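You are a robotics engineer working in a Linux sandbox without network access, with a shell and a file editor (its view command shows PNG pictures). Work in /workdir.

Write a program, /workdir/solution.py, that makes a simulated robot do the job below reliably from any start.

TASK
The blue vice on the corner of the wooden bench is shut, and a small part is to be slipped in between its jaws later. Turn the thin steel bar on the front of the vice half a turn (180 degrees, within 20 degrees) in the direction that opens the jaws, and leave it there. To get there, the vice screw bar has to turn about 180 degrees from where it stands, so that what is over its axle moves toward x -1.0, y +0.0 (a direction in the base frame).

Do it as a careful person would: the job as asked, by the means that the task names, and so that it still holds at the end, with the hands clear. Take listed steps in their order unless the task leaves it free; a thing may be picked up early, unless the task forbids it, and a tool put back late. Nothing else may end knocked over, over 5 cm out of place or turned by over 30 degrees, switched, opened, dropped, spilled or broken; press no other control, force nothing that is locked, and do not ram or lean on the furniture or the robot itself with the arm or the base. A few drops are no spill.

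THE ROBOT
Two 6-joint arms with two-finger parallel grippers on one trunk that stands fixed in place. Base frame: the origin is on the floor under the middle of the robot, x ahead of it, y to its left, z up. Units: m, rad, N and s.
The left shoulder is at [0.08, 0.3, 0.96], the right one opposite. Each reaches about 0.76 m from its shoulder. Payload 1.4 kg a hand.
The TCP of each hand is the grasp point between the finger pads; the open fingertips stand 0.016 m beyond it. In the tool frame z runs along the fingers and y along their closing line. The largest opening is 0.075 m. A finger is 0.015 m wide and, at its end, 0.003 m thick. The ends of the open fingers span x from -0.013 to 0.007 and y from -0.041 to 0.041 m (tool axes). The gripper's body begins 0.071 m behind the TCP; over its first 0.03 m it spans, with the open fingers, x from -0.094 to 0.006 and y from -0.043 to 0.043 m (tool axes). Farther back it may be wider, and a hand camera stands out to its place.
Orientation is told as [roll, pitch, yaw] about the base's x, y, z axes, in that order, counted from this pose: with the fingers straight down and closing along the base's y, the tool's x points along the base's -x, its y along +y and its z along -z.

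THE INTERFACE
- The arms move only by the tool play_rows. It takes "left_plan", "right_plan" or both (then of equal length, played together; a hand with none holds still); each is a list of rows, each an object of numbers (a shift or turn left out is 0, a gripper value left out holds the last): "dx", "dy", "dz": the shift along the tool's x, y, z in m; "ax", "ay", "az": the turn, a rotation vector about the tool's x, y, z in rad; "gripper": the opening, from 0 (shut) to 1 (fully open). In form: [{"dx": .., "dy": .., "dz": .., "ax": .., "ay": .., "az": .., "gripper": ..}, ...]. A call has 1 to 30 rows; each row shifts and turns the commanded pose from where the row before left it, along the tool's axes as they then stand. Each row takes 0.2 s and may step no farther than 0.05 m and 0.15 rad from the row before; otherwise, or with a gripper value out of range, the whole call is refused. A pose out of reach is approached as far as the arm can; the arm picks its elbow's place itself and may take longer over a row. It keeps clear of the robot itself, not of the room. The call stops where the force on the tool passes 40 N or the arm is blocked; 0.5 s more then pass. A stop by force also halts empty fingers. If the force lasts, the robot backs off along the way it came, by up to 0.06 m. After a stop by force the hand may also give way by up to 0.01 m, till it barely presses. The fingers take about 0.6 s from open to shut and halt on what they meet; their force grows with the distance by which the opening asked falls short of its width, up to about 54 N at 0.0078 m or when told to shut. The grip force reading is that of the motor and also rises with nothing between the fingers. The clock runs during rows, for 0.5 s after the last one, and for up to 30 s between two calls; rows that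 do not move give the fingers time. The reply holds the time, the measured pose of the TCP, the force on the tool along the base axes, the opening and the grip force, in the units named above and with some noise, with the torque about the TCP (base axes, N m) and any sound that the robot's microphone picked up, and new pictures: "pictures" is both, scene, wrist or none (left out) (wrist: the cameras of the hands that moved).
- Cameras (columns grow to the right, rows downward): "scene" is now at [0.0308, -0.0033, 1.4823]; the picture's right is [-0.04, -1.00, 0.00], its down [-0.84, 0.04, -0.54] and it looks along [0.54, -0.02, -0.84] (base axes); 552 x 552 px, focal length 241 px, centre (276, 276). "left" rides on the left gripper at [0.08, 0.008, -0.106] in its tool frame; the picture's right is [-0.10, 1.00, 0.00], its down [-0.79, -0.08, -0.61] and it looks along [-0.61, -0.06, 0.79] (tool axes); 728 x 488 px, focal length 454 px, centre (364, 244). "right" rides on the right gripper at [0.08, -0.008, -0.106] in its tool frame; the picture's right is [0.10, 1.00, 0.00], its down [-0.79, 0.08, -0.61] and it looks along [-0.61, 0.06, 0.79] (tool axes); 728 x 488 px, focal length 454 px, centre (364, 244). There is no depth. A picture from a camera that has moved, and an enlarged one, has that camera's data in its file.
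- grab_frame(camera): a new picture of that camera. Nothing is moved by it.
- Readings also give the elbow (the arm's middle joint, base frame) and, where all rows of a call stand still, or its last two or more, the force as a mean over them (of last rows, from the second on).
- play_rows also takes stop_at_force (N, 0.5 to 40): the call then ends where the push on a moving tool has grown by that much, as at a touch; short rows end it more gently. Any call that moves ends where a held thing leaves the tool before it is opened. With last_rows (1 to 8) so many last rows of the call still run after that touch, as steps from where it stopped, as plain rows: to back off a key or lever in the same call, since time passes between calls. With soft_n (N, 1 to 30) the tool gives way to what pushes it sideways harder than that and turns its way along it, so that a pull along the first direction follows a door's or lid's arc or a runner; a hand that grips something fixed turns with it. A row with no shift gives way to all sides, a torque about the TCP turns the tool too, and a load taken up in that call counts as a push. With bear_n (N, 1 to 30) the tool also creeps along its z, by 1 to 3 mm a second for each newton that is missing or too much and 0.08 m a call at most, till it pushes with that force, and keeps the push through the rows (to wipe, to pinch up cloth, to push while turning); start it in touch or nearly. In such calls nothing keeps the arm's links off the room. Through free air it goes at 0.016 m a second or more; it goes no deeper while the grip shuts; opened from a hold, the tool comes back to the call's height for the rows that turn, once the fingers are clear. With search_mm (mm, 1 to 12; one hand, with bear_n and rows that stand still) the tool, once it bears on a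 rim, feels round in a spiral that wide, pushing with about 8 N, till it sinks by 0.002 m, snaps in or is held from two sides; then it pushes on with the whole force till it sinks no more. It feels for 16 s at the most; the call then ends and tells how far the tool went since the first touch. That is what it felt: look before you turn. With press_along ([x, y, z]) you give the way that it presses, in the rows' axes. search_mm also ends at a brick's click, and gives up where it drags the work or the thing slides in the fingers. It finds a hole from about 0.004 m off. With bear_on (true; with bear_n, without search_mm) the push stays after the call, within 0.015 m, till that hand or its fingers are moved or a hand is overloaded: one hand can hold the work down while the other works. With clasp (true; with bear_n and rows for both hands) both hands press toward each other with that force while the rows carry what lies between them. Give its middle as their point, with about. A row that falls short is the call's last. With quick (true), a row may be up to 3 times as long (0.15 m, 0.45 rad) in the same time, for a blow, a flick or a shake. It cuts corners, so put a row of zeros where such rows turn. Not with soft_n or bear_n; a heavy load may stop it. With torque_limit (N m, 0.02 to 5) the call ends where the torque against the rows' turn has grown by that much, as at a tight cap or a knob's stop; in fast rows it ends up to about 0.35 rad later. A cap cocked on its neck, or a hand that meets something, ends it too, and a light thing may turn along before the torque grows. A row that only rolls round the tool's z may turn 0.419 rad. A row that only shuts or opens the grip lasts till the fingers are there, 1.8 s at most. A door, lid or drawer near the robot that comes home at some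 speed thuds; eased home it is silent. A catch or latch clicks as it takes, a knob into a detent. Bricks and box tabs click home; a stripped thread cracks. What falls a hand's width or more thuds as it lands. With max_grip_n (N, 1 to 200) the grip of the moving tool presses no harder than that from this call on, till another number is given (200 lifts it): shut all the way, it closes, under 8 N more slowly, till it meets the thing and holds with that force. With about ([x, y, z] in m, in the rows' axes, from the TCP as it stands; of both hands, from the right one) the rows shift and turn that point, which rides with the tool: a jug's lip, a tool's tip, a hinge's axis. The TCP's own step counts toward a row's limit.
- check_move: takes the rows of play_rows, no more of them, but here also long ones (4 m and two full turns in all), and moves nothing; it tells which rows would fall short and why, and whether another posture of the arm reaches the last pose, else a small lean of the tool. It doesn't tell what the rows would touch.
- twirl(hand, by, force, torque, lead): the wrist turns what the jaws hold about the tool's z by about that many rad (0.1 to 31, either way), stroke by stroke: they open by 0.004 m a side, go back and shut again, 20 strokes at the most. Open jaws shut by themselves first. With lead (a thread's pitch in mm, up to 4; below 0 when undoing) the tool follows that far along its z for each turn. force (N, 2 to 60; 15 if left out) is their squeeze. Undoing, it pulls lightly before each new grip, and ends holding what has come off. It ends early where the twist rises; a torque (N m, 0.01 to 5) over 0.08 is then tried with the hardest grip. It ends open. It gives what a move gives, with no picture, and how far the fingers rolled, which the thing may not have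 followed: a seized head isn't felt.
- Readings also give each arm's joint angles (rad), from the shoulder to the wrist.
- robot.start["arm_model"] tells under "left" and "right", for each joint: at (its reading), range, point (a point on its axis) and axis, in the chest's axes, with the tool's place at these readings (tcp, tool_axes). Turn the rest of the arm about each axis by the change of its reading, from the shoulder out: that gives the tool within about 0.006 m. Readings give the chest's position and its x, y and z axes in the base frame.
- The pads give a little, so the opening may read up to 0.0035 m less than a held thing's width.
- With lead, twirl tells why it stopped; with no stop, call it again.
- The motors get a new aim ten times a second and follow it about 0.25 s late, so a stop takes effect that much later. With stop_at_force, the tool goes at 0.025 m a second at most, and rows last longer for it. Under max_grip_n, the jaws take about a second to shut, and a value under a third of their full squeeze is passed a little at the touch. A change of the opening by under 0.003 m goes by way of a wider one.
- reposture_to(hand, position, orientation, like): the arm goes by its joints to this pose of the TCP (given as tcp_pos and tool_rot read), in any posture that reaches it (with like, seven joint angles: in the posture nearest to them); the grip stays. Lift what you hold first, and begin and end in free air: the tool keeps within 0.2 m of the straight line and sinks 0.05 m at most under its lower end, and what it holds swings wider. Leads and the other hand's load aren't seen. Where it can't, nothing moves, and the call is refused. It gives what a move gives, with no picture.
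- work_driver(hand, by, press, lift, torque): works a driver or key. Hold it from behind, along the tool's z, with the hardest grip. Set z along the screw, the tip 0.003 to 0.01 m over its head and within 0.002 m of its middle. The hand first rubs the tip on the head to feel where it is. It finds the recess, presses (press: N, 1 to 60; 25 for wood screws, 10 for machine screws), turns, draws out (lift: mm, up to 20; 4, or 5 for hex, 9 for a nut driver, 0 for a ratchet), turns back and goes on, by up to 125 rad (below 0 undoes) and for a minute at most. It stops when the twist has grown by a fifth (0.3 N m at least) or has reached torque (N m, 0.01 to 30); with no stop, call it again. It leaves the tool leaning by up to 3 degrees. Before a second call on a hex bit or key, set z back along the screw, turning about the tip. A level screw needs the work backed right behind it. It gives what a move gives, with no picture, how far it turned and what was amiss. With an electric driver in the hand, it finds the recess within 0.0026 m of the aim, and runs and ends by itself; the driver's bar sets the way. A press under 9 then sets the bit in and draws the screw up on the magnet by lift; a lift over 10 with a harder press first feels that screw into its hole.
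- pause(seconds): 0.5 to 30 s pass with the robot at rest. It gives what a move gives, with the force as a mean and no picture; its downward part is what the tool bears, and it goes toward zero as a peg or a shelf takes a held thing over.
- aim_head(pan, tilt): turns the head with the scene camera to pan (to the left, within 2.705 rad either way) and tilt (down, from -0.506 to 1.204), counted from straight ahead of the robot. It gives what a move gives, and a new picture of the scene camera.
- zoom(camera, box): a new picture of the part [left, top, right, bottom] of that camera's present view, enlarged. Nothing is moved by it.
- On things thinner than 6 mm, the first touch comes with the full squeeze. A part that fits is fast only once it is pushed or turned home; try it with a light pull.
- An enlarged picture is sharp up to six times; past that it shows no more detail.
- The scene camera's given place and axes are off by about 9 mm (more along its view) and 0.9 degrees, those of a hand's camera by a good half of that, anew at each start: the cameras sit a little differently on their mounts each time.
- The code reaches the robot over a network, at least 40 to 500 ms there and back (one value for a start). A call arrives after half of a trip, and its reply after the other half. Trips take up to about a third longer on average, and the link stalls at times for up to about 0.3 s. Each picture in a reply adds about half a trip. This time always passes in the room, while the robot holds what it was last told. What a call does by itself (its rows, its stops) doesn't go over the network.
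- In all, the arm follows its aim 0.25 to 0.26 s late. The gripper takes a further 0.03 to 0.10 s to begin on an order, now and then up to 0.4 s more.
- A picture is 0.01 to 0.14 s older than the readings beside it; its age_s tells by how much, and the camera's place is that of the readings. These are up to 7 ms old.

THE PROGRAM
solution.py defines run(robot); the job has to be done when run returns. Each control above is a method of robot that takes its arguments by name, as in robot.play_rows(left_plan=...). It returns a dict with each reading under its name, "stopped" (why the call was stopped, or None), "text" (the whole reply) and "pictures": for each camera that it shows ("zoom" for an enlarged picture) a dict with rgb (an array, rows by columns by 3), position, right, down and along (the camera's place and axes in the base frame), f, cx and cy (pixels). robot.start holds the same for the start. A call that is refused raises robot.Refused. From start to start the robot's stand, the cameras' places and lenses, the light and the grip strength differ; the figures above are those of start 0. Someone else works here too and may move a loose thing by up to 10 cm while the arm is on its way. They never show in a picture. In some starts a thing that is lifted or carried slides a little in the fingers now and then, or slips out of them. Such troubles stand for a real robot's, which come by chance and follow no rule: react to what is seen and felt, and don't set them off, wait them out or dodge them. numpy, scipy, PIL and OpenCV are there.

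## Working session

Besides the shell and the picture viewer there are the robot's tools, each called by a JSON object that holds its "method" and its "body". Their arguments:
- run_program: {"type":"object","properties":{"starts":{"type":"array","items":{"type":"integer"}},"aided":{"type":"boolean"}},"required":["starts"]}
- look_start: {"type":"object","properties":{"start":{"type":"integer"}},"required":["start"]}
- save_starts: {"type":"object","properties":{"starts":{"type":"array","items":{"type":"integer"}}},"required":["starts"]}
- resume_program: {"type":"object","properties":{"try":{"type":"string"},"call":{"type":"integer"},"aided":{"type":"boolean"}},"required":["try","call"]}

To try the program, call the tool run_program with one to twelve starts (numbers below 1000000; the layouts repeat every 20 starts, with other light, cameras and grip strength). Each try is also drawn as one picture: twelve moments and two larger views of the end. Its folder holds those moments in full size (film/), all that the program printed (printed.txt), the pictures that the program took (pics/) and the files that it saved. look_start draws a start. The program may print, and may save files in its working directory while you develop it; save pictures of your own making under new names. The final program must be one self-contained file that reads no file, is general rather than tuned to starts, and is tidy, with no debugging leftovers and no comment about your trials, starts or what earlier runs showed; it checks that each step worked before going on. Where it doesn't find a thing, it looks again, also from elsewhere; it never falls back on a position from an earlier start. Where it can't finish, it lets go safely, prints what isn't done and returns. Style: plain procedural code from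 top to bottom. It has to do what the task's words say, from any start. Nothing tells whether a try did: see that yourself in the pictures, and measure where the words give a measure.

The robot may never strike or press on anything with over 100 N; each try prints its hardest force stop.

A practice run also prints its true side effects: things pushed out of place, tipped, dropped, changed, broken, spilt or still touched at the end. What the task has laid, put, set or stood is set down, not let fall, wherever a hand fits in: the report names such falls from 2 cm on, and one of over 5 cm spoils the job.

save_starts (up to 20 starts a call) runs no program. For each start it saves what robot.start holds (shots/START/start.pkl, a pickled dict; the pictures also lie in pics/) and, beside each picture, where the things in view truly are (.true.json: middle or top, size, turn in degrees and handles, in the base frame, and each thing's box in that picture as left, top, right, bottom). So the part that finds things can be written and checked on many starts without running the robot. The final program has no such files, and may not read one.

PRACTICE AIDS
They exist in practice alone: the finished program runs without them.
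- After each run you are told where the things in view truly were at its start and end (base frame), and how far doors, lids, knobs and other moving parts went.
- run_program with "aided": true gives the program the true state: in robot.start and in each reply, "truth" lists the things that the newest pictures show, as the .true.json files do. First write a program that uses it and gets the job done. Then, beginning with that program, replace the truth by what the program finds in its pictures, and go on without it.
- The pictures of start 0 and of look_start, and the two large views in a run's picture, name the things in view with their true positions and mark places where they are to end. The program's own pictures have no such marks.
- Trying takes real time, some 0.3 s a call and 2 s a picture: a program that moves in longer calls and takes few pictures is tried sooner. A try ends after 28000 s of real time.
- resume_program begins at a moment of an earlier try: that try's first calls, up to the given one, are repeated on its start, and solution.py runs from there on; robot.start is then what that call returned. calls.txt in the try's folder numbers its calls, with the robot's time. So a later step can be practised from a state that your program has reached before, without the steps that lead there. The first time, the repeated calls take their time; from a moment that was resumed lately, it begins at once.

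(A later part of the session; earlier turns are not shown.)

View /workdir/runs/002_start1/pics/000_scene.png

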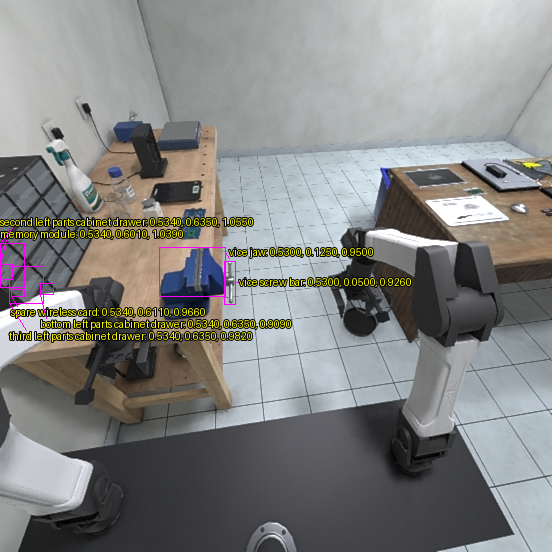

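```bash
cd /workdir; python3 -c "
import pickle,json
import numpy as np, cv2
tiles=[]
for i in range(20):
    s=pickle.load(open(f'shots/{i}/start.pkl','rb'))
    t=json.load(open(f'shots/{i}/pics/000_scene.true.json'))['things']
    b=[x for x in t if x['name']=='vice screw bar'][0]
    print(i,s['left_tcp_pos'],s['left_tool_rot'],s.get('head pan, tilt'),b['centre'],b['axis'],b['now'],s['pictures']['scene']['f'],s['pictures']['right']['f'],s['pictures']['scene']['rgb'].shape,s['pictures']['scene']['position'])
    l,tp,r,bt=b['box']; cx=(l+r)//2-20; cy=(tp+bt)//2
    im=s['pictures']['scene']['rgb'][cy-50:cy+50,cx-60:cx+60]
    tiles.append(cv2.resize(im,None,fx=2.5,fy=2.5,interpolation=cv2.INTER_CUBIC))
M=np.vstack([np.hstack(tiles[r*5:r*5+5]) for r in range(4)])
cv2.imwrite('m.png',M[:,:,::-1])
"
```

```text
0 [0.3053, 0.2988, 0.8861] [-0.002, 0.002, -0.01] [-0.042, 0.997] [0.48, 0.15, 0.926] [0.0, -1.0, 0.0] -0.0 241.0 453.5 (552, 552, 3) [ 0.0308 -0.0033  1.4823]
1 [0.3053, 0.3023, 0.8848] [0.003, 0.0, 0.0] [-0.141, 0.845] [0.53, 0.05, 0.926] [0.0, -1.0, 0.0] -0.0 256.0 453.5 (552, 552, 3) [ 0.04   -0.0124  1.4947]
2 [0.2366, 0.4629, 1.0348] [0.01, 0.0, 0.005] [0.049, 0.874] [0.43, 0.1, 0.926] [0.0, -1.0, 0.0] -0.0 237.0 453.5 (552, 552, 3) [0.0391 0.0042 1.4922]
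3 [0.3055, 0.3005, 0.8865] [-0.005, 0.0, 0.0] [0.084, 1.005] [0.48, 0.1, 0.926] [0.0, -1.0, 0.0] -0.0 221.5 453.5 (552, 552, 3) [0.0299 0.0064 1.4816]
4 [0.3028, 0.2985, 0.8915] [-0.004, 0.012, -0.011] [0.082, 0.963] [0.48, 0.15, 0.926] [0.0, -1.0, 0.0] -0.0 219.1 453.5 (552, 552, 3) [0.0329 0.0065 1.4848]
5 [0.3084, 0.2983, 0.8848] [-0.005, -0.012, -0.008] [0.236, 1.052] [0.53, 0.05, 0.926] [0.0, -1.0, 0.0] -0.0 206.8 453.5 (552, 552, 3) [0.0246 0.017  1.4781]
6 [0.2367, 0.4626, 1.0345] [0.008, 0.0, 0.006] [-0.049, 0.798] [0.43, 0.1, 0.926] [0.0, -1.0, 0.0] -0.0 218.3 453.5 (552, 552, 3) [ 0.0436 -0.0044  1.4989]
7 [0.3054, 0.2999, 0.8851] [-0.009, 0.0, 0.0] [0.065, 1.044] [0.48, 0.1, 0.926] [0.0, -1.0, 0.0] -0.0 233.4 453.5 (552, 552, 3) [0.0271 0.0047 1.4787]
8 [0.3055, 0.3017, 0.8852] [0.005, 0.0, 0.0] [0.501, 0.696] [0.48, 0.15, 0.926] [0.0, -1.0, 0.0] -0.0 232.9 453.5 (552, 552, 3) [0.0373 0.0455 1.5083]
9 [0.3062, 0.3021, 0.885] [0.005, -0.002, -0.002] [0.176, 0.749] [0.53, 0.05, 0.926] [0.0, -1.0, 0.0] -0.0 278.5 453.5 (552, 552, 3) [0.0448 0.0163 1.5034]
10 [0.2369, 0.4623, 1.0342] [0.005, 0.002, 0.006] [0.162, 0.915] [0.43, 0.1, 0.926] [0.0, -1.0, 0.0] -0.0 223.4 453.5 (552, 552, 3) [0.0354 0.0134 1.4889]
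11 [0.3075, 0.3027, 0.8853] [0.007, -0.009, 0.0] [0.068, 0.97] [0.48, 0.1, 0.926] [0.0, -1.0, 0.0] -0.0 225.8 453.5 (552, 552, 3) [0.0325 0.0052 1.4842]
12 [0.3044, 0.302, 0.8848] [0.007, 0.003, -0.002] [0.246, 0.799] [0.53, 0.05, 0.926] [0.0, -1.0, 0.0] -0.0 279.7 453.5 (552, 552, 3) [0.0409 0.0219 1.4987]
13 [0.2365, 0.4629, 1.0343] [0.009, 0.002, 0.005] [0.066, 0.822] [0.43, 0.1, 0.926] [0.0, -1.0, 0.0] -0.0 281.4 453.5 (552, 552, 3) [0.0421 0.0059 1.4968]
14 [0.3054, 0.2996, 0.8849] [-0.01, 0.0, 0.0] [-0.131, 0.963] [0.48, 0.1, 0.926] [0.0, -1.0, 0.0] -0.0 215.9 453.5 (552, 552, 3) [ 0.0325 -0.0104  1.4849]
15 [0.3075, 0.3004, 0.8848] [-0.009, -0.009, 0.0] [-0.141, 0.855] [0.48, 0.1, 0.926] [0.0, -1.0, 0.0] -0.0 256.3 453.5 (552, 552, 3) [ 0.0394 -0.0121  1.4938]
16 [0.3083, 0.3022, 0.8852] [0.005, -0.012, 0.0] [0.141, 0.749] [0.48, 0.1, 0.926] [0.0, -1.0, 0.0] -0.0 214.5 453.5 (552, 552, 3) [0.0454 0.013  1.5033]
17 [0.306, 0.3021, 0.8845] [0.007, -0.002, 0.0] [0.133, 0.927] [0.48, 0.1, 0.926] [0.0, -1.0, 0.0] -0.0 207.9 453.5 (552, 552, 3) [0.035  0.0108 1.4878]
18 [0.3025, 0.3003, 0.8906] [0.011, 0.012, -0.01] [0.398, 0.988] [0.48, 0.1, 0.926] [0.0, -1.0, 0.0] -0.0 242.0 453.5 (552, 552, 3) [0.0254 0.0299 1.483 ]
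19 [0.3085, 0.2979, 0.8851] [-0.005, -0.012, -0.012] [-0.045, 0.749] [0.48, 0.1, 0.926] [0.0, -1.0, 0.0] -0.0 218.3 453.5 (552, 552, 3) [ 0.0462 -0.0043  1.5034]
```

View /workdir/m.png

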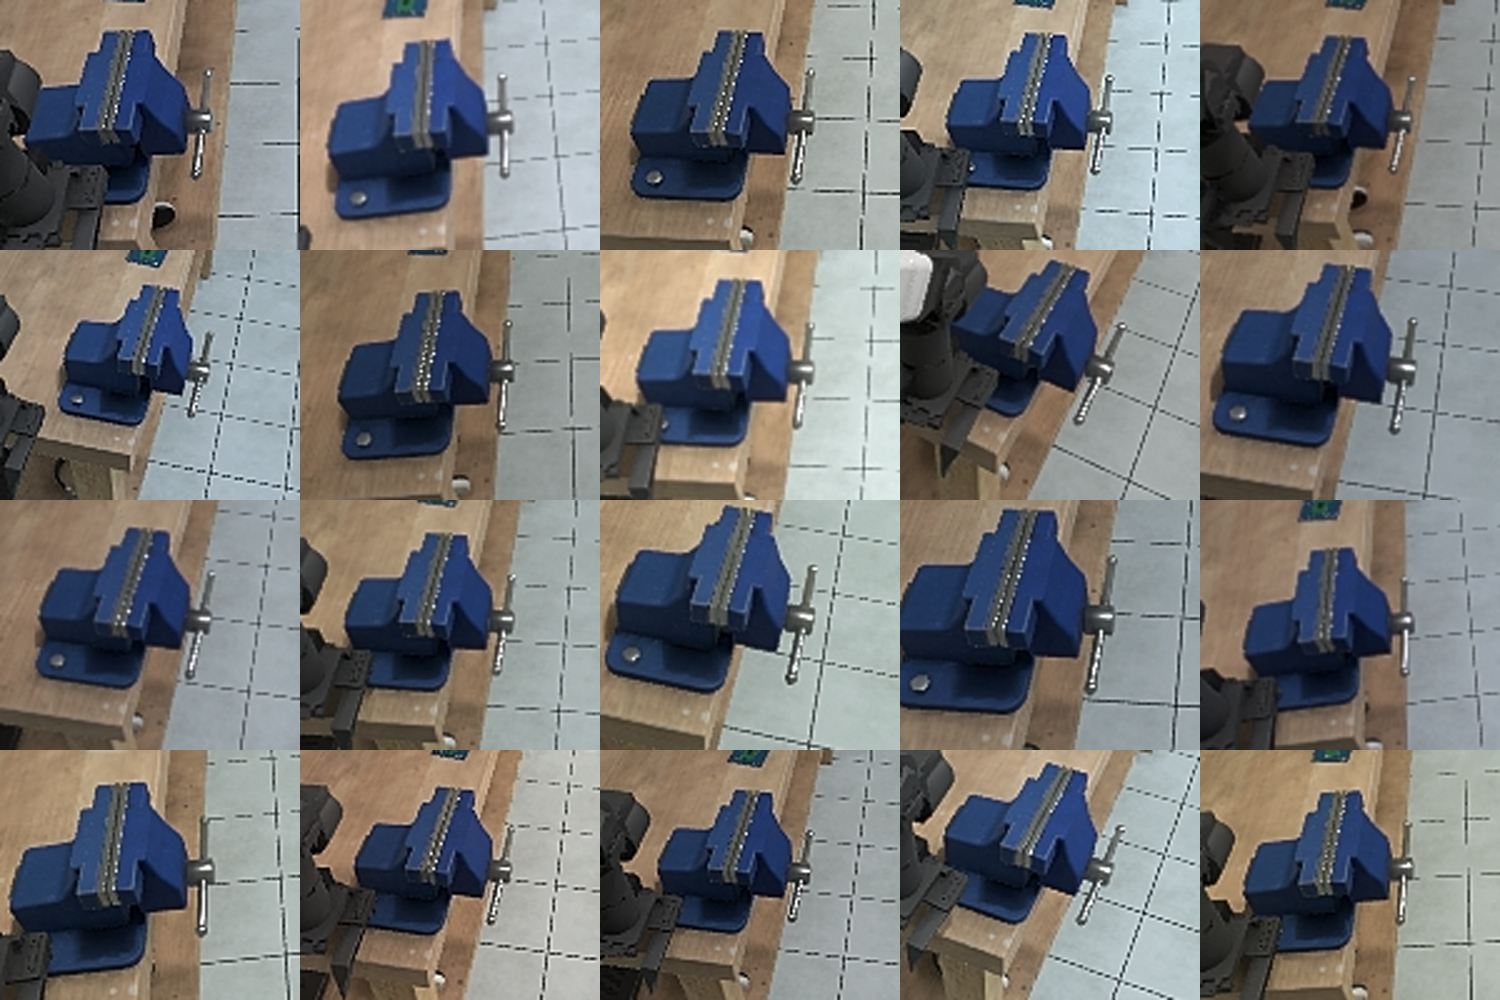

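```bash
mkdir -p /workdir/dev; cd /workdir; cat > dev/kin.py <<'EOF'
import pickle, numpy as np
from scipy.spatial.transform import Rotation as Rot
from scipy.optimize import least_squares
np.set_printoptions(precision=3,suppress=True,linewidth=150)
s=pickle.load(open('/workdir/shots/0/start.pkl','rb'))
def fk(m,q,chest=np.array([0,0,0.96])):
    R=np.eye(3);t=np.zeros(3);pts=[]
    for i in range(7):
        a=np.array(m['axis'][i]);p=np.array(m['point'][i])
        pts.append(R@p+t+chest)
        if np.linalg.norm(a)==0: continue
        Ri=Rot.from_rotvec(a/np.linalg.norm(a)*(q[i]-m['at'][i])).as_matrix()
        t=t+R@(p-Ri@p);R=R@Ri
    return R@np.array(m['tcp'])+t+chest,R@np.array(m['tool_axes']).T,pts
def ik(m,p,R,q0):
    lo=np.array(m['range'])[:,0]-1e-6;hi=np.array(m['range'])[:,1]+1e-6
    def f(q):
        a,B,_=fk(m,q)
        return np.r_[a-p,0.3*Rot.from_matrix(R.T@B).as_rotvec()]
    r=least_squares(f,np.clip(q0,lo+1e-7,hi-1e-7),bounds=(lo,hi))
    return r.x,np.linalg.norm(r.fun)
if __name__=='__main__':
    m=s['arm_model']['right']
    for c in [(0.48,0.15,0.926),(0.53,0.05,0.926),(0.43,0.1,0.926)]:
      for back in (0,0.12):
        q=np.array(m['at'])
        print(c,back)
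        for roll in (0,-45,-90,-105,-45,0,45,90,105):
            R0=np.array([[0,0,-1],[-1,0,0],[0,1,0]],float).T
            R=Rot.from_rotvec(np.radians(roll)*np.array([0,-1,0])).as_matrix()@R0
            q,e=ik(m,np.array(c)-[0,back,0],R,q)
            print(roll,R[:,0],q,round(e,4),fk(m,q)[2][3])
EOF
python3 dev/kin.py
```

```text
(0.48, 0.15, 0.926) 0
0 [ 0.  0. -1.] [ 0.594  0.92   0.     1.527 -0.877  0.594  0.   ] 0.0 [ 0.251 -0.171  1.12 ]
-45 [-0.707  0.    -0.707] [ 0.561  1.038  0.     1.348 -0.815  0.562  0.786] 0.0 [ 0.269 -0.168  1.094]
-90 [-1.  0. -0.] [ 0.549  1.152  0.     1.254 -0.836  0.549  1.571] 0.0 [ 0.283 -0.164  1.067]
-105 [-0.966  0.     0.259] [ 0.55   1.176  0.     1.256 -0.862  0.55   1.833] 0.0 [ 0.285 -0.162  1.061]
-45 [-0.707  0.    -0.707] [ 0.561  1.038  0.     1.348 -0.815  0.562  0.786] 0.0 [ 0.269 -0.168  1.094]
0 [ 0.  0. -1.] [ 0.594  0.92   0.     1.527 -0.877  0.594  0.   ] 0.0 [ 0.251 -0.171  1.12 ]
45 [ 0.707  0.    -0.707] [ 0.63   0.876  0.     1.684 -0.99   0.63  -0.785] 0.0 [ 0.24  -0.169  1.129]
90 [ 1.  0. -0.] [ 0.647  0.934  0.     1.735 -1.099  0.647 -1.571] 0.0 [ 0.245 -0.16   1.117]
105 [0.966 0.    0.259] [ 0.645  0.971  0.     1.722 -1.122  0.645 -1.832] 0.0 [ 0.25  -0.157  1.109]
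(0.48, 0.15, 0.926) 0.12
0 [ 0.  0. -1.] [ 0.372  0.759  0.     1.855 -1.044  0.372  0.   ] 0.0 [ 0.248 -0.227  1.151]
-45 [-0.707  0.    -0.707] [ 0.348  0.872  0.     1.693 -0.994  0.348  0.786] 0.0 [ 0.269 -0.224  1.13 ]
-90 [-1.  0. -0.] [ 0.339  0.989  0.     1.611 -1.03   0.339  1.571] 0.0 [ 0.287 -0.22   1.105]
-105 [-0.966  0.     0.259] [ 0.34   1.017  0.     1.613 -1.06   0.34   1.833] 0.0 [ 0.291 -0.218  1.099]
-45 [-0.707  0.    -0.707] [ 0.348  0.872  0.     1.693 -0.994  0.348  0.786] 0.0 [ 0.269 -0.224  1.13 ]
0 [ 0.  0. -1.] [ 0.372  0.759  0.     1.855 -1.044  0.372  0.   ] 0.0 [ 0.248 -0.227  1.151]
45 [ 0.707  0.    -0.707] [ 0.399  0.725  0.     2.005 -1.16   0.399 -0.785] 0.0 [ 0.24  -0.224  1.158]
90 [ 1.  0. -0.] [ 0.411  0.8    0.     2.055 -1.285  0.411 -1.571] 0.0 [ 0.252 -0.216  1.144]
105 [0.966 0.    0.259] [ 0.409  0.841  0.     2.041 -1.312  0.409 -1.832] 0.0 [ 0.259 -0.214  1.136]
(0.53, 0.05, 0.926) 0
0 [ 0.  0. -1.] [ 0.373  0.913  0.     1.541 -0.884  0.373  0.   ] 0.0 [ 0.273 -0.217  1.121]
-45 [-0.707  0.    -0.707] [ 0.351  1.041  0.     1.342 -0.812  0.352  0.786] 0.0 [ 0.293 -0.215  1.093]
-90 [-1.  0. -0.] [ 0.343  1.159  0.     1.238 -0.827  0.343  1.571] 0.0 [ 0.307 -0.212  1.066]
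-105 [-0.966  0.     0.259] [ 0.344  1.183  0.     1.241 -0.854  0.344  1.833] 0.0 [ 0.309 -0.211  1.06 ]
-45 [-0.707  0.    -0.707] [ 0.351  1.041  0.     1.342 -0.812  0.352  0.786] 0.0 [ 0.293 -0.215  1.093]
0 [ 0.  0. -1.] [ 0.373  0.913  0.     1.541 -0.884  0.373  0.   ] 0.0 [ 0.273 -0.217  1.121]
45 [ 0.707  0.    -0.707] [ 0.397  0.861  0.     1.717 -1.007  0.397 -0.785] 0.0 [ 0.263 -0.215  1.132]
90 [ 1.  0. -0.] [ 0.407  0.917  0.     1.775 -1.122  0.407 -1.571] 0.0 [ 0.271 -0.209  1.121]
105 [0.966 0.    0.259] [ 0.406  0.954  0.     1.761 -1.144  0.406 -1.832] 0.0 [ 0.276 -0.207  1.113]
(0.53, 0.05, 0.926) 0.12
0 [ 0.  0. -1.] [ 0.135  0.813  0.     1.722 -0.921  0.135 -0.043] 0.0018 [ 0.27  -0.271  1.141]
-45 [-0.707  0.    -0.707] [ 0.127  0.933  0.     1.535 -0.835  0.127  0.723] 0.0024 [ 0.29  -0.271  1.117]
-90 [-1.  0. -0.] [ 0.123  1.034  0.     1.44  -0.756  0.121  1.424] 0.0054 [ 0.305 -0.27   1.095]
-105 [-0.966  0.     0.259] [ 0.123  1.059  0.     1.446 -0.796  0.121  1.693] 0.0052 [ 0.308 -0.269  1.089]
-45 [-0.707  0.    -0.707] [ 0.127  0.946  0.     1.538 -0.915  0.127  0.786] 0.0 [ 0.292 -0.27   1.114]
0 [ 0.  0. -1.] [ 0.135  0.824  0.     1.725 -0.979  0.135  0.002] 0.0 [ 0.272 -0.271  1.139]
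45 [ 0.707  0.    -0.707] [ 0.144  0.777  0.     1.895 -1.103  0.144 -0.784] 0.0 [ 0.263 -0.27   1.148]
90 [ 1.  0. -0.] [ 0.149  0.843  0.     1.952 -1.227  0.149 -1.568] 0.0001 [ 0.275 -0.268  1.136]
105 [0.966 0.    0.259] [ 0.148  0.882  0.     1.937 -1.25   0.148 -1.831] 0.0 [ 0.281 -0.267  1.128]
(0.43, 0.1, 0.926) 0
0 [ 0.  0. -1.] [ 0.563  0.725  0.     1.924 -1.079  0.564  0.   ] 0.0 [ 0.225 -0.196  1.158]
-45 [-0.707  0.    -0.707] [ 0.528  0.83   0.     1.782 -1.041  0.528  0.786] 0.0 [ 0.246 -0.192  1.138]
-90 [-1.  0. -0.] [ 0.514  0.946  0.     1.71  -1.085  0.514  1.571] 0.0 [ 0.264 -0.185  1.114]
-105 [-0.966  0.     0.259] [ 0.515  0.975  0.     1.71  -1.115  0.516  1.833] 0.0 [ 0.268 -0.182  1.108]
-45 [-0.707  0.    -0.707] [ 0.528  0.83   0.     1.782 -1.041  0.528  0.786] 0.0 [ 0.246 -0.192  1.138]
0 [ 0.  0. -1.] [ 0.563  0.725  0.     1.924 -1.079  0.564  0.   ] 0.0 [ 0.225 -0.196  1.158]
45 [ 0.707  0.    -0.707] [ 0.604  0.701  0.     2.056 -1.187  0.604 -0.785] 0.0 [ 0.217 -0.192  1.162]
90 [ 1.  0. -0.] [ 0.622  0.783  0.     2.099 -1.311  0.622 -1.571] 0.0 [ 0.228 -0.18   1.147]
105 [0.966 0.    0.259] [ 0.62   0.825  0.     2.086 -1.34   0.62  -1.832] 0.0 [ 0.234 -0.176  1.139]
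(0.43, 0.1, 0.926) 0.12
0 [ 0.  0. -1.] [ 0.298  0.603  0.     2.174 -1.206  0.298  0.   ] 0.0 [ 0.222 -0.25   1.177]
-45 [-0.707  0.    -0.707] [ 0.276  0.713  0.     2.03  -1.173  0.276  0.786] 0.0 [ 0.245 -0.247  1.16 ]
-90 [-1.  0. -0.] [ 0.268  0.839  0.     1.959 -1.227  0.268  1.571] 0.0 [ 0.269 -0.243  1.136]
-105 [-0.966  0.     0.259] [ 0.269  0.873  0.     1.959 -1.262  0.269  1.833] 0.0 [ 0.274 -0.241  1.13 ]
-45 [-0.707  0.    -0.707] [ 0.276  0.713  0.     2.03  -1.173  0.276  0.786] 0.0 [ 0.245 -0.247  1.16 ]
0 [ 0.  0. -1.] [ 0.298  0.603  0.     2.174 -1.206  0.298  0.   ] 0.0 [ 0.222 -0.25   1.177]
45 [ 0.707  0.    -0.707] [ 0.324  0.585  0.     2.311 -1.326  0.324 -0.785] 0.0 [ 0.217 -0.247  1.18 ]
90 [ 1.  0. -0.] [ 0.336  0.688  0.     2.355 -1.472  0.336 -1.572] 0.0001 [ 0.237 -0.238  1.164]
105 [0.966 0.    0.259] [ 0.334  0.737  0.     2.341 -1.507  0.334 -1.834] 0.0001 [ 0.247 -0.235  1.155]
```

```bash
cd /workdir; cat > solution.py <<'EOF'
import numpy as np, pickle
from scipy.spatial.transform import Rotation as Rot
np.set_printoptions(precision=4,suppress=True,linewidth=150)
DOWN=np.diag([-1.,1.,-1.])
def pose(r):
    return np.array(r['right_tcp_pos']), Rot.from_euler('xyz',r['right_tool_rot']).as_matrix()@DOWN
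def project(pic,P):
    d=np.asarray(P)-pic['position']
    z=d@pic['along']
    return np.array([pic['cx']+pic['f']*(d@pic['right'])/z,pic['cy']+pic['f']*(d@pic['down'])/z])
def rows_to(p0,R0,p1,R1,step=0.03,turn=0.12,**kw):
    w=Rot.from_matrix(R0.T@R1).as_rotvec()
    n=int(max(1,np.ceil(np.linalg.norm(p1-p0)/step),np.ceil(np.linalg.norm(w)/turn)))
    rows=[];R=R0
    for i in range(n):
        d=R.T@(p1-p0)/n
        rows.append(dict(dx=d[0],dy=d[1],dz=d[2],ax=w[0]/n,ay=w[1]/n,az=w[2]/n,**kw))
        R=R@Rot.from_rotvec(w/n).as_matrix()
    return [{k:float(v) for k,v in r.items()} for r in rows]
def show(tag,r):
    print(tag,r['time_s'],r['right_tcp_pos'],r['right_tool_rot'],r['right_force'],r['right_ft_torque'],r['right_grip_width'],r['right_finger_force'],r['right_joint angles'],r['stopped'],[ (t['name'],t['now']) for t in r.get('truth',[]) if 'vice' in t['name']])
def run(robot):
    s=robot.start
    bar=[t for t in s['truth'] if t['name']=='vice screw bar'][0]
    c=np.array(bar['centre'])
    u=project(s['pictures']['scene'],c+[0,0.03,0])
    z=robot.zoom(camera='scene',box=[int(u[0]-46),int(u[1]-46),int(u[0]+46),int(u[1]+46)])
    print(z['text']); print({k:(v if k!='rgb' else v.shape) for k,v in z['pictures']['zoom'].items()})
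    p,R=pose(s)
    R1=Rot.from_euler('xyz',[np.pi/2,0,0]).as_matrix()@DOWN
    p1=c-[0,0.09,0]
    rows=rows_to(p,R,p1,R1)
    print(robot.check_move(right_plan=rows)['text'])
    r=robot.play_rows(right_plan=rows,pictures='both'); show('go',r); print(r['text'])
    r=robot.play_rows(right_plan=[{}]*2); show('still',r)
    r=robot.play_rows(right_plan=[{'dz':0.015}]*3,pictures='wrist'); show('fwd',r)
    r=robot.play_rows(right_plan=[{'dz':0.015}]*3,pictures='both'); show('fwd',r)
    z=robot.zoom(camera='scene',box=[int(u[0]-46),int(u[1]-46),int(u[0]+46),int(u[1]+46)])
    r=robot.play_rows(right_plan=[{'gripper':0}],pictures='wrist'); show('shut',r)
    for i in range(4):
        r=robot.play_rows(right_plan=[{'az':-np.pi/4/6}]*6,pictures='wrist'); show('turn',r)
    r=robot.play_rows(right_plan=[{'gripper':1}],pictures='wrist'); show('open',r)
    r=robot.play_rows(right_plan=[{'dz':-0.015}]*6,pictures='both'); show('back',r)
    z=robot.zoom(camera='scene',box=[int(u[0]-46),int(u[1]-46),int(u[0]+46),int(u[1]+46)])
EOF
```

```text
(no output)
```

{"method": "run_program", "body": {"starts": [0], "aided": true}}

```text
start 0: the program ran to its end; ended at 21 s after 15 calls; force stops 0; side effects: none; picture: runs/003_start0/film.png
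truly, at the start (base frame, m): vice screw bar middle [0.48, 0.15, 0.926], turned to -0.0 degrees (shut 0.0, open 200.0); vice jaw middle [0.48, 0.225, 0.95], slid to -0.0 (shut 0.0, open 0.08)
truly, at the end (base frame, m): vice screw bar middle [0.48, 0.147, 0.926], turned to 177.1 degrees (shut 0.0, open 200.0); vice jaw middle [0.48, 0.222, 0.95], slid to 0.003 (shut 0.0, open 0.08); laptop mainboard middle [0.85, 0.3, 0.883], turned 174.0 degrees
truly, parts that move: vice screw bar turns from 0 (shut) to 200 (open) degrees: -0 at the start, -0 to 177.1 on the way, 177.1 at the end; vice jaw slides from 0 (shut) to 80 (open) mm: -0 at the start, -0 to 3 on the way, 3 at the end
 [2.0, 0.8, 1.0]
right_ft_torque: [-0.03, 0.06, -0.03]
right_grip_width: 0.0749
right_finger_force: 0.1
right_joint angles: [0.394, 1.007, 0.0, 1.546, -0.984, 0.401, 1.566]
right_elbow: [0.2846, -0.206, 1.1006]
right joints allow a turn about the tool's z of: [0.349, -3.491]
chest position: [-0.0001, -0.0, 0.96]
chest axes: [[1.0, 0.0, 0.0], [0.0, 1.0, 0.0], [0.0, 0.0, 1.0]]
head pan, tilt: [-0.042, 0.997]
still 5.4 [0.4816, 0.0599, 0.93] [1.571, -0.007, -0.007] [-3.0, -0.7, 2.5] [-0.01, 0.03, 0.01] 0.0749 0.0 [0.394, 1.009, 0.0, 1.546, -0.984, 0.401, 1.566] None [('vice screw bar', -0.0), ('vice jaw', -0.0)]
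fwd 6.6 [0.4799, 0.1029, 0.9314] [1.576, -0.018, -0.002] [-5.9, -3.5, 2.7] [0.05, -0.06, 0.03] 0.0749 0.0 [0.471, 1.061, 0.0, 1.431, -0.932, 0.473, 1.564] None [('vice screw bar', -0.0), ('vice jaw', -0.0)]
fwd 8.0 [0.4806, 0.1479, 0.931] [1.577, -0.018, -0.002] [-9.8, -6.5, 4.7] [0.03, -0.11, 0.08] 0.0749 0.0 [0.545, 1.138, 0.0, 1.265, -0.845, 0.546, 1.564] None [('vice screw bar', -0.0), ('vice jaw', -0.0)]
shut 9.6 [0.4809, 0.1483, 0.9303] [1.574, -0.014, 0.0] [-4.1, -4.5, 2.6] [0.37, -0.05, -0.12] 0.0293 54.5 [0.545, 1.141, 0.0, 1.26, -0.834, 0.545, 1.562] None [('vice screw bar', -0.0), ('vice jaw', -0.0)]
turn 11.6 [0.4826, 0.1479, 0.9336] [1.578, -0.75, -0.004] [6.3, 3.6, 0.9] [-1.06, 0.3, -0.42] 0.0289 54.1 [0.555, 1.033, 0.0, 1.335, -0.808, 0.553, 0.829] None [('vice screw bar', 40.1), ('vice jaw', 0.0007)]
turn 13.8 [0.4814, 0.1465, 0.9364] [1.899, -1.536, -0.331] [2.9, 0.4, 1.2] [-0.31, 0.33, -0.6] 0.0296 54.3 [0.585, 0.904, 0.0, 1.527, -0.881, 0.588, 0.051] None [('vice screw bar', 85.1), ('vice jaw', 0.0014)]
turn 15.8 [0.4787, 0.145, 0.9375] [-1.6, -0.796, -3.096] [1.7, -3.3, 1.0] [0.13, 0.36, -0.31] 0.0295 54.4 [0.616, 0.859, 0.0, 1.691, -1.016, 0.592, -0.744] None [('vice screw bar', 132.0), ('vice jaw', 0.0022)]
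turn 17.7 [0.4761, 0.1436, 0.9356] [-1.583, 0.009, -3.101] [-5.4, -8.6, 3.7] [0.24, 0.31, 0.06] 0.0292 53.9 [0.628, 0.913, 0.0, 1.752, -1.117, 0.588, -1.56] None [('vice screw bar', 177.1), ('vice jaw', 0.003)]
open 19.0 [0.4803, 0.1478, 0.9306] [-1.578, 0.003, -3.136] [-3.7, -3.3, 2.1] [-0.01, 0.01, 0.06] 0.0751 0.0 [0.641, 0.925, 0.0, 1.742, -1.107, 0.635, -1.566] None [('vice screw bar', 177.1), ('vice jaw', 0.003)]
back 21.0 [0.4802, 0.0615, 0.9179] [-1.565, -0.016, 3.138] [3.0, 3.1, -4.5] [-0.07, 0.07, -0.07] 0.0751 0.1 [0.48, 0.845, 0.0, 1.986, -1.248, 0.482, -1.566] None [('vice screw bar', 177.1), ('vice jaw', 0.003)]
```

View /workdir/runs/003_start0/film.png

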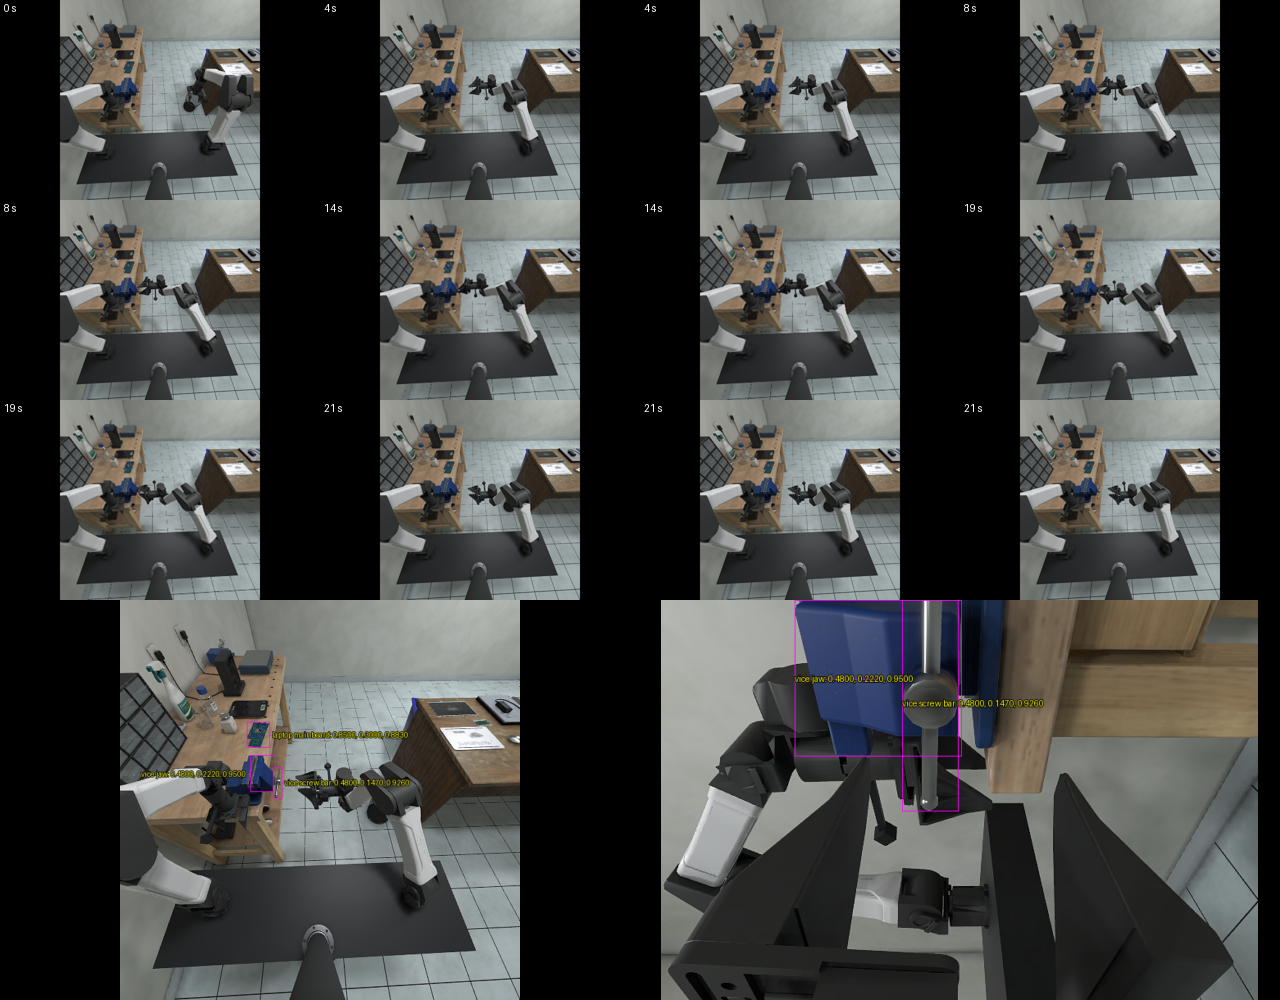

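```bash
cd /workdir/runs/003_start0; ls . pics film; cat calls.txt | cut -c1-150; head -60 printed.txt | cut -c1-400
```

```text
.:
calls.txt
film
film.png
pics
printed.txt
solution.py

film:
00_0s.png
01_4s.png
02_4s.png
03_8s.png
04_8s.png
05_14s.png
06_14s.png
07_19s.png
08_19s.png
09_21s.png
10_21s.png
11_21s.png

pics:
000_left.json
000_left.png
000_right.json
000_right.png
000_scene.json
000_scene.png
001_zoom.json
001_zoom.png
003_right.json
003_right.png
003_scene.json
003_scene.png
005_right.json
005_right.png
006_right.json
006_right.png
006_scene.json
006_scene.png
007_zoom.json
007_zoom.png
008_right.json
008_right.png
009_right.json
009_right.png
010_right.json
010_right.png
012_right.json
012_right.png
013_right.json
013_right.png
014_right.json
014_right.png
016_right.json
016_right.png
016_scene.json
016_scene.png
017_zoom.json
017_zoom.png
1 0.1 s zoom
2 0.4 s check_move
3 4.1 s play_rows
4 5.4 s play_rows
5 6.6 s play_rows
6 8.0 s play_rows
7 8.3 s zoom
8 9.6 s play_rows
9 11.6 s play_rows
10 13.8 s play_rows
11 15.8 s play_rows
12 17.7 s play_rows
13 19.0 s play_rows
14 21.0 s play_rows
15 21.3 s zoom
6.00 times; it has an f, cx and cy of its own
{'position': array([ 0.0308, -0.0033,  1.4823]), 'right': array([-0.0421, -0.9991,  0.    ]), 'down': array([-0.8388,  0.0353, -0.5433]), 'along': array([ 0.5428, -0.0229, -0.8395]), 'f': 1446.2, 'cx': 690.0, 'cy': 420.0, 'age_s': 0.041, 'rgb': (552, 552, 3)}
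every row is in reach
go 4.1 [0.4818, 0.0596, 0.9301] [1.571, -0.007, -0.007] [2.0, 0.8, 1.0] [-0.03, 0.06, -0.03] 0.0749 0.1 [0.394, 1.007, 0.0, 1.546, -0.984, 0.401, 1.566] None [('vice screw bar', -0.0), ('vice jaw', -0.0)]
time_s: 4.1
left_tcp_pos: [0.3053, 0.2983, 0.8861]
left_tool_rot: [-0.002, 0.002, -0.012]
left_force: [-1.3, -0.4, 0.3]
left_ft_torque: [0.01, 0.02, -0.01]
left_grip_width: 0.075
left_finger_force: 0.0
left_joint angles: [0.007, 0.136, 0.0, 2.061, 0.944, 1.569, -0.005]
left_elbow: [0.1163, 0.2988, 1.2221]
right_tcp_pos: [0.4818, 0.0596, 0.9301]
right_tool_rot: [1.571, -0.007, -0.007]
right_force: [2.0, 0.8, 1.0]
right_ft_torque: [-0.03, 0.06, -0.03]
right_grip_width: 0.0749
right_finger_force: 0.1
right_joint angles: [0.394, 1.007, 0.0, 1.546, -0.984, 0.401, 1.566]
right_elbow: [0.2846, -0.206, 1.1006]
right joints allow a turn about the tool's z of: [0.349, -3.491]
chest position: [-0.0001, -0.0, 0.96]
chest axes: [[1.0, 0.0, 0.0], [0.0, 1.0, 0.0], [0.0, 0.0, 1.0]]
head pan, tilt: [-0.042, 0.997]
still 5.4 [0.4816, 0.0599, 0.93] [1.571, -0.007, -0.007] [-3.0, -0.7, 2.5] [-0.01, 0.03, 0.01] 0.0749 0.0 [0.394, 1.009, 0.0, 1.546, -0.984, 0.401, 1.566] None [('vice screw bar', -0.0), ('vice jaw', -0.0)]
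fwd 6.6 [0.4799, 0.1029, 0.9314] [1.576, -0.018, -0.002] [-5.9, -3.5, 2.7] [0.05, -0.06, 0.03] 0.0749 0.0 [0.471, 1.061, 0.0, 1.431, -0.932, 0.473, 1.564] None [('vice screw bar', -0.0), ('vice jaw', -0.0)]
fwd 8.0 [0.4806, 0.1479, 0.931] [1.577, -0.018, -0.002] [-9.8, -6.5, 4.7] [0.03, -0.11, 0.08] 0.0749 0.0 [0.545, 1.138, 0.0, 1.265, -0.845, 0.546, 1.564] None [('vice screw bar', -0.0), ('vice jaw', -0.0)]
shut 9.6 [0.4809, 0.1483, 0.9303] [1.574, -0.014, 0.0] [-4.1, -4.5, 2.6] [0.37, -0.05, -0.12] 0.0293 54.5 [0.545, 1.141, 0.0, 1.26, -0.834, 0.545, 1.562] None [('vice screw bar', -0.0), ('vice jaw', -0.0)]
turn 11.6 [0.4826, 0.1479, 0.9336] [1.578, -0.75, -0.004] [6.3, 3.6, 0.9] [-1.06, 0.3, -0.42] 0.0289 54.1 [0.555, 1.033, 0.0, 1.335, -0.808, 0.553, 0.829] None [('vice screw bar', 40.1), ('vice jaw', 0.0007)]
turn 13.8 [0.4814, 0.1465, 0.9364] [1.899, -1.536, -0.331] [2.9, 0.4, 1.2] [-0.31, 0.33, -0.6] 0.0296 54.3 [0.585, 0.904, 0.0, 1.527, -0.881, 0.588, 0.051] None [('vice screw bar', 85.1), ('vice jaw', 0.0014)]
turn 15.8 [0.4787, 0.145, 0.9375] [-1.6, -0.796, -3.096] [1.7, -3.3, 1.0] [0.13, 0.36, -0.31] 0.0295 54.4 [0.616, 0.859, 0.0, 1.691, -1.016, 0.592, -0.744] None [('vice screw bar', 132.0), ('vice jaw', 0.0022)]
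turn 17.7 [0.4761, 0.1436, 0.9356] [-1.583, 0.009, -3.101] [-5.4, -8.6, 3.7] [0.24, 0.31, 0.06] 0.0292 53.9 [0.628, 0.913, 0.0, 1.752, -1.117, 0.588, -1.56] None [('vice screw bar', 177.1), ('vice jaw', 0.003)]
open 19.0 [0.4803, 0.1478, 0.9306] [-1.578, 0.003, -3.136] [-3.7, -3.3, 2.1] [-0.01, 0.01, 0.06] 0.0751 0.0 [0.641, 0.925, 0.0, 1.742, -1.107, 0.635, -1.566] None [('vice screw bar', 177.1), ('vice jaw', 0.003)]
back 21.0 [0.4802, 0.0615, 0.9179] [-1.565, -0.016, 3.138] [3.0, 3.1, -4.5] [-0.07, 0.07, -0.07] 0.0751 0.1 [0.48, 0.845, 0.0, 1.986, -1.248, 0.482, -1.566] None [('vice screw bar', 177.1), ('vice jaw', 0.003)]
```

```bash
cd /workdir; cat > dev/mont.py <<'EOF'
import sys,cv2,numpy as np
def mont(files,out,cols=2,h=None):
    ims=[cv2.imread(f) if isinstance(f,str) else f for f in files]
    if h: ims=[cv2.resize(i,(int(i.shape[1]*h/i.shape[0]),h),interpolation=cv2.INTER_AREA) for i in ims]
    H=max(i.shape[0] for i in ims);W=max(i.shape[1] for i in ims)
    rows=-(-len(ims)//cols);M=np.zeros((rows*H,cols*W,3),np.uint8)
    for k,i in enumerate(ims):
        M[k//cols*H:k//cols*H+i.shape[0],k%cols*W:k%cols*W+i.shape[1]]=i
    cv2.imwrite(out,M)
if __name__=='__main__':
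    mont(sys.argv[4:],sys.argv[1],int(sys.argv[2]),int(sys.argv[3]) or None)
EOF
P=runs/003_start0/pics; python3 dev/mont.py m.png 3 0 $P/001_zoom.png $P/007_zoom.png $P/017_zoom.png; python3 dev/mont.py m2.png 2 0 $P/003_right.png $P/005_right.png $P/006_right.png $P/008_right.png $P/010_right.png $P/013_right.png
```

```text
(no output)
```

View /workdir/m.png

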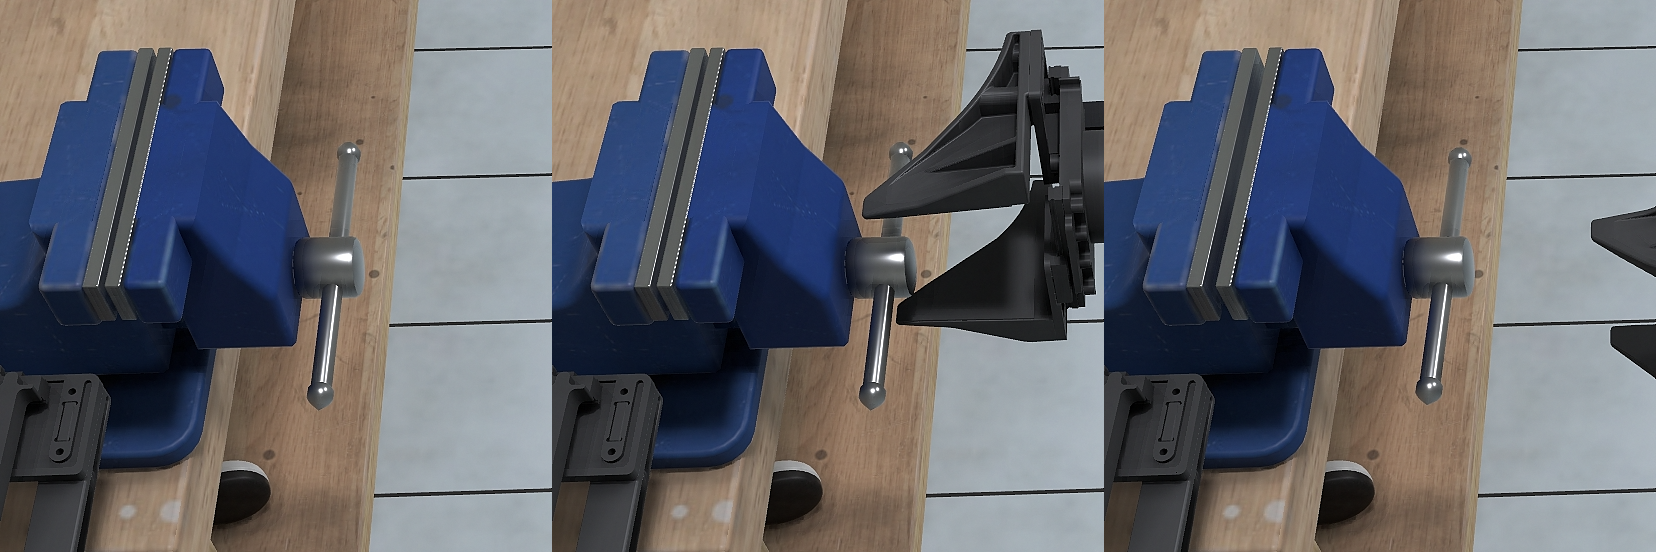

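View /workdir/m2.png

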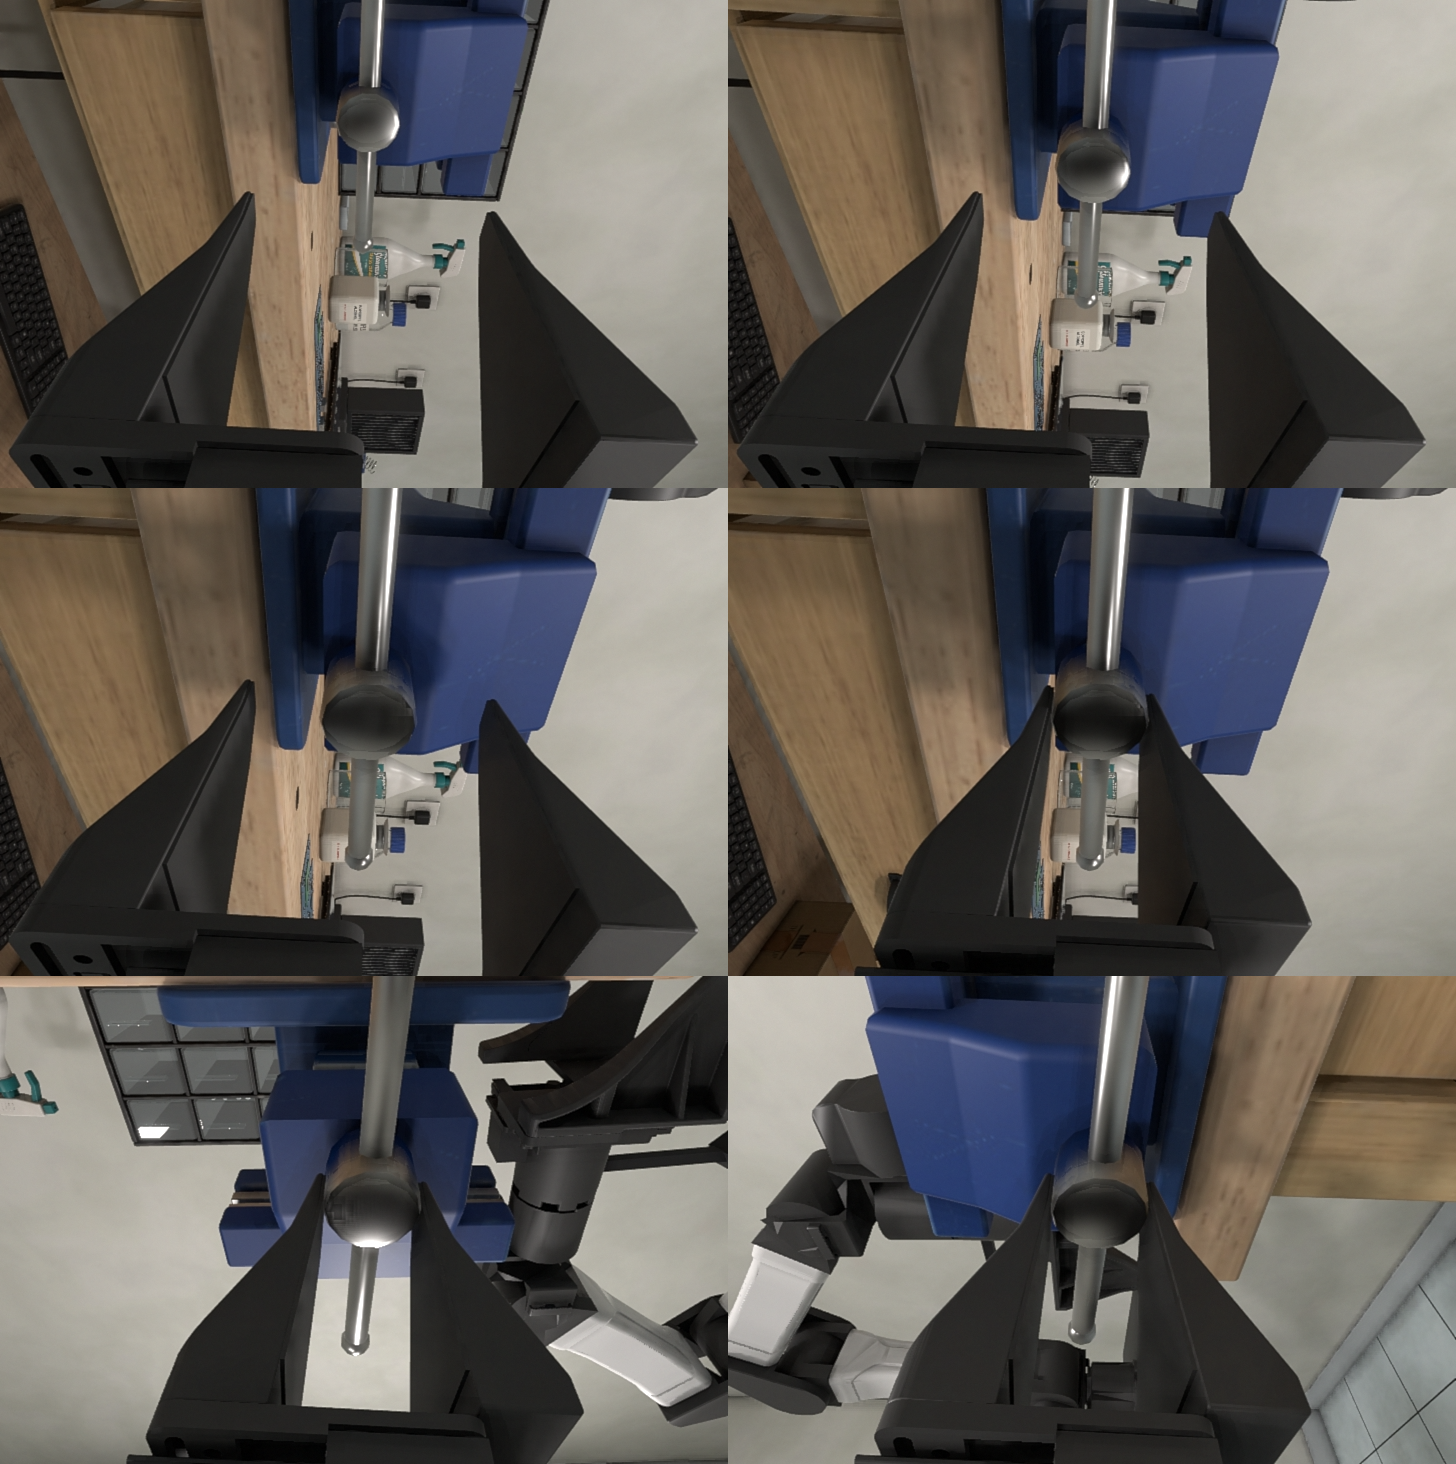

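```bash
cd /workdir; python3 - <<'EOF'
src=open('solution.py').read()
head=src[:src.index('def run(robot)')]
open('solution.py','w').write(head+'''
def run(robot):
    s=robot.start
    bar=[t for t in s['truth'] if t['name']=='vice screw bar'][0]
    c=np.array(bar['centre'])
    log=[]
    def keep(tag,r):
        now=[t for t in r.get('truth',[]) if t['name']=='vice screw bar']
        d={k:v for k,v in r.items() if k not in('truth','text')}
        d['tag']=tag; d['bar']=now[0] if now else None
        log.append(d); show(tag,r) if 'right_tcp_pos' in r else print(tag,list(r))
    u=project(s['pictures']['scene'],c+[0,0.03,0])
    box=[int(u[0]-46),int(u[1]-46),int(u[0]+46),int(u[1]+46)]
    keep('start',s)
    keep('zoom0',robot.zoom(camera='scene',box=box))
    p,R=pose(s)
    R1=Rot.from_euler('xyz',[np.pi/2,0,0]).as_matrix()@DOWN
    p1=c-[0.04,0.09,0]
    keep('look',robot.play_rows(right_plan=rows_to(p,R,p1,R1),pictures='wrist'))
    p2=c-[0,0.04,0]
    keep('near',robot.play_rows(right_plan=rows_to(p1,R1,p2,R1,step=0.015),pictures='wrist'))
    p3=c-[0,0.005,0]
    keep('at',robot.play_rows(right_plan=rows_to(p2,R1,p3,R1,step=0.01),pictures='wrist'))
    keep('shut',robot.play_rows(right_plan=[{'gripper':0}],pictures='wrist'))
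    a=np.radians(20+(int(s['pictures']['scene']['f']*10)*37)%140)
    n=int(np.ceil(a/0.13))
    keep('turn',robot.play_rows(right_plan=[{'az':-a/n}]*n,pictures='wrist'))
    keep('open',robot.play_rows(right_plan=[{'gripper':1}]))
    keep('back',robot.play_rows(right_plan=[{'dz':-0.0125}]*4,pictures='wrist'))
    R2=R1@Rot.from_rotvec([0,0,-a]).as_matrix()
    keep('look2',robot.play_rows(right_plan=rows_to(p3-[0,0.05,0],R2,p1,R1),pictures='wrist'))
    keep('zoom1',robot.zoom(camera='scene',box=box))
    pickle.dump(log,open('log.pkl','wb'))
''')
EOF
```

```text
(no output)
```

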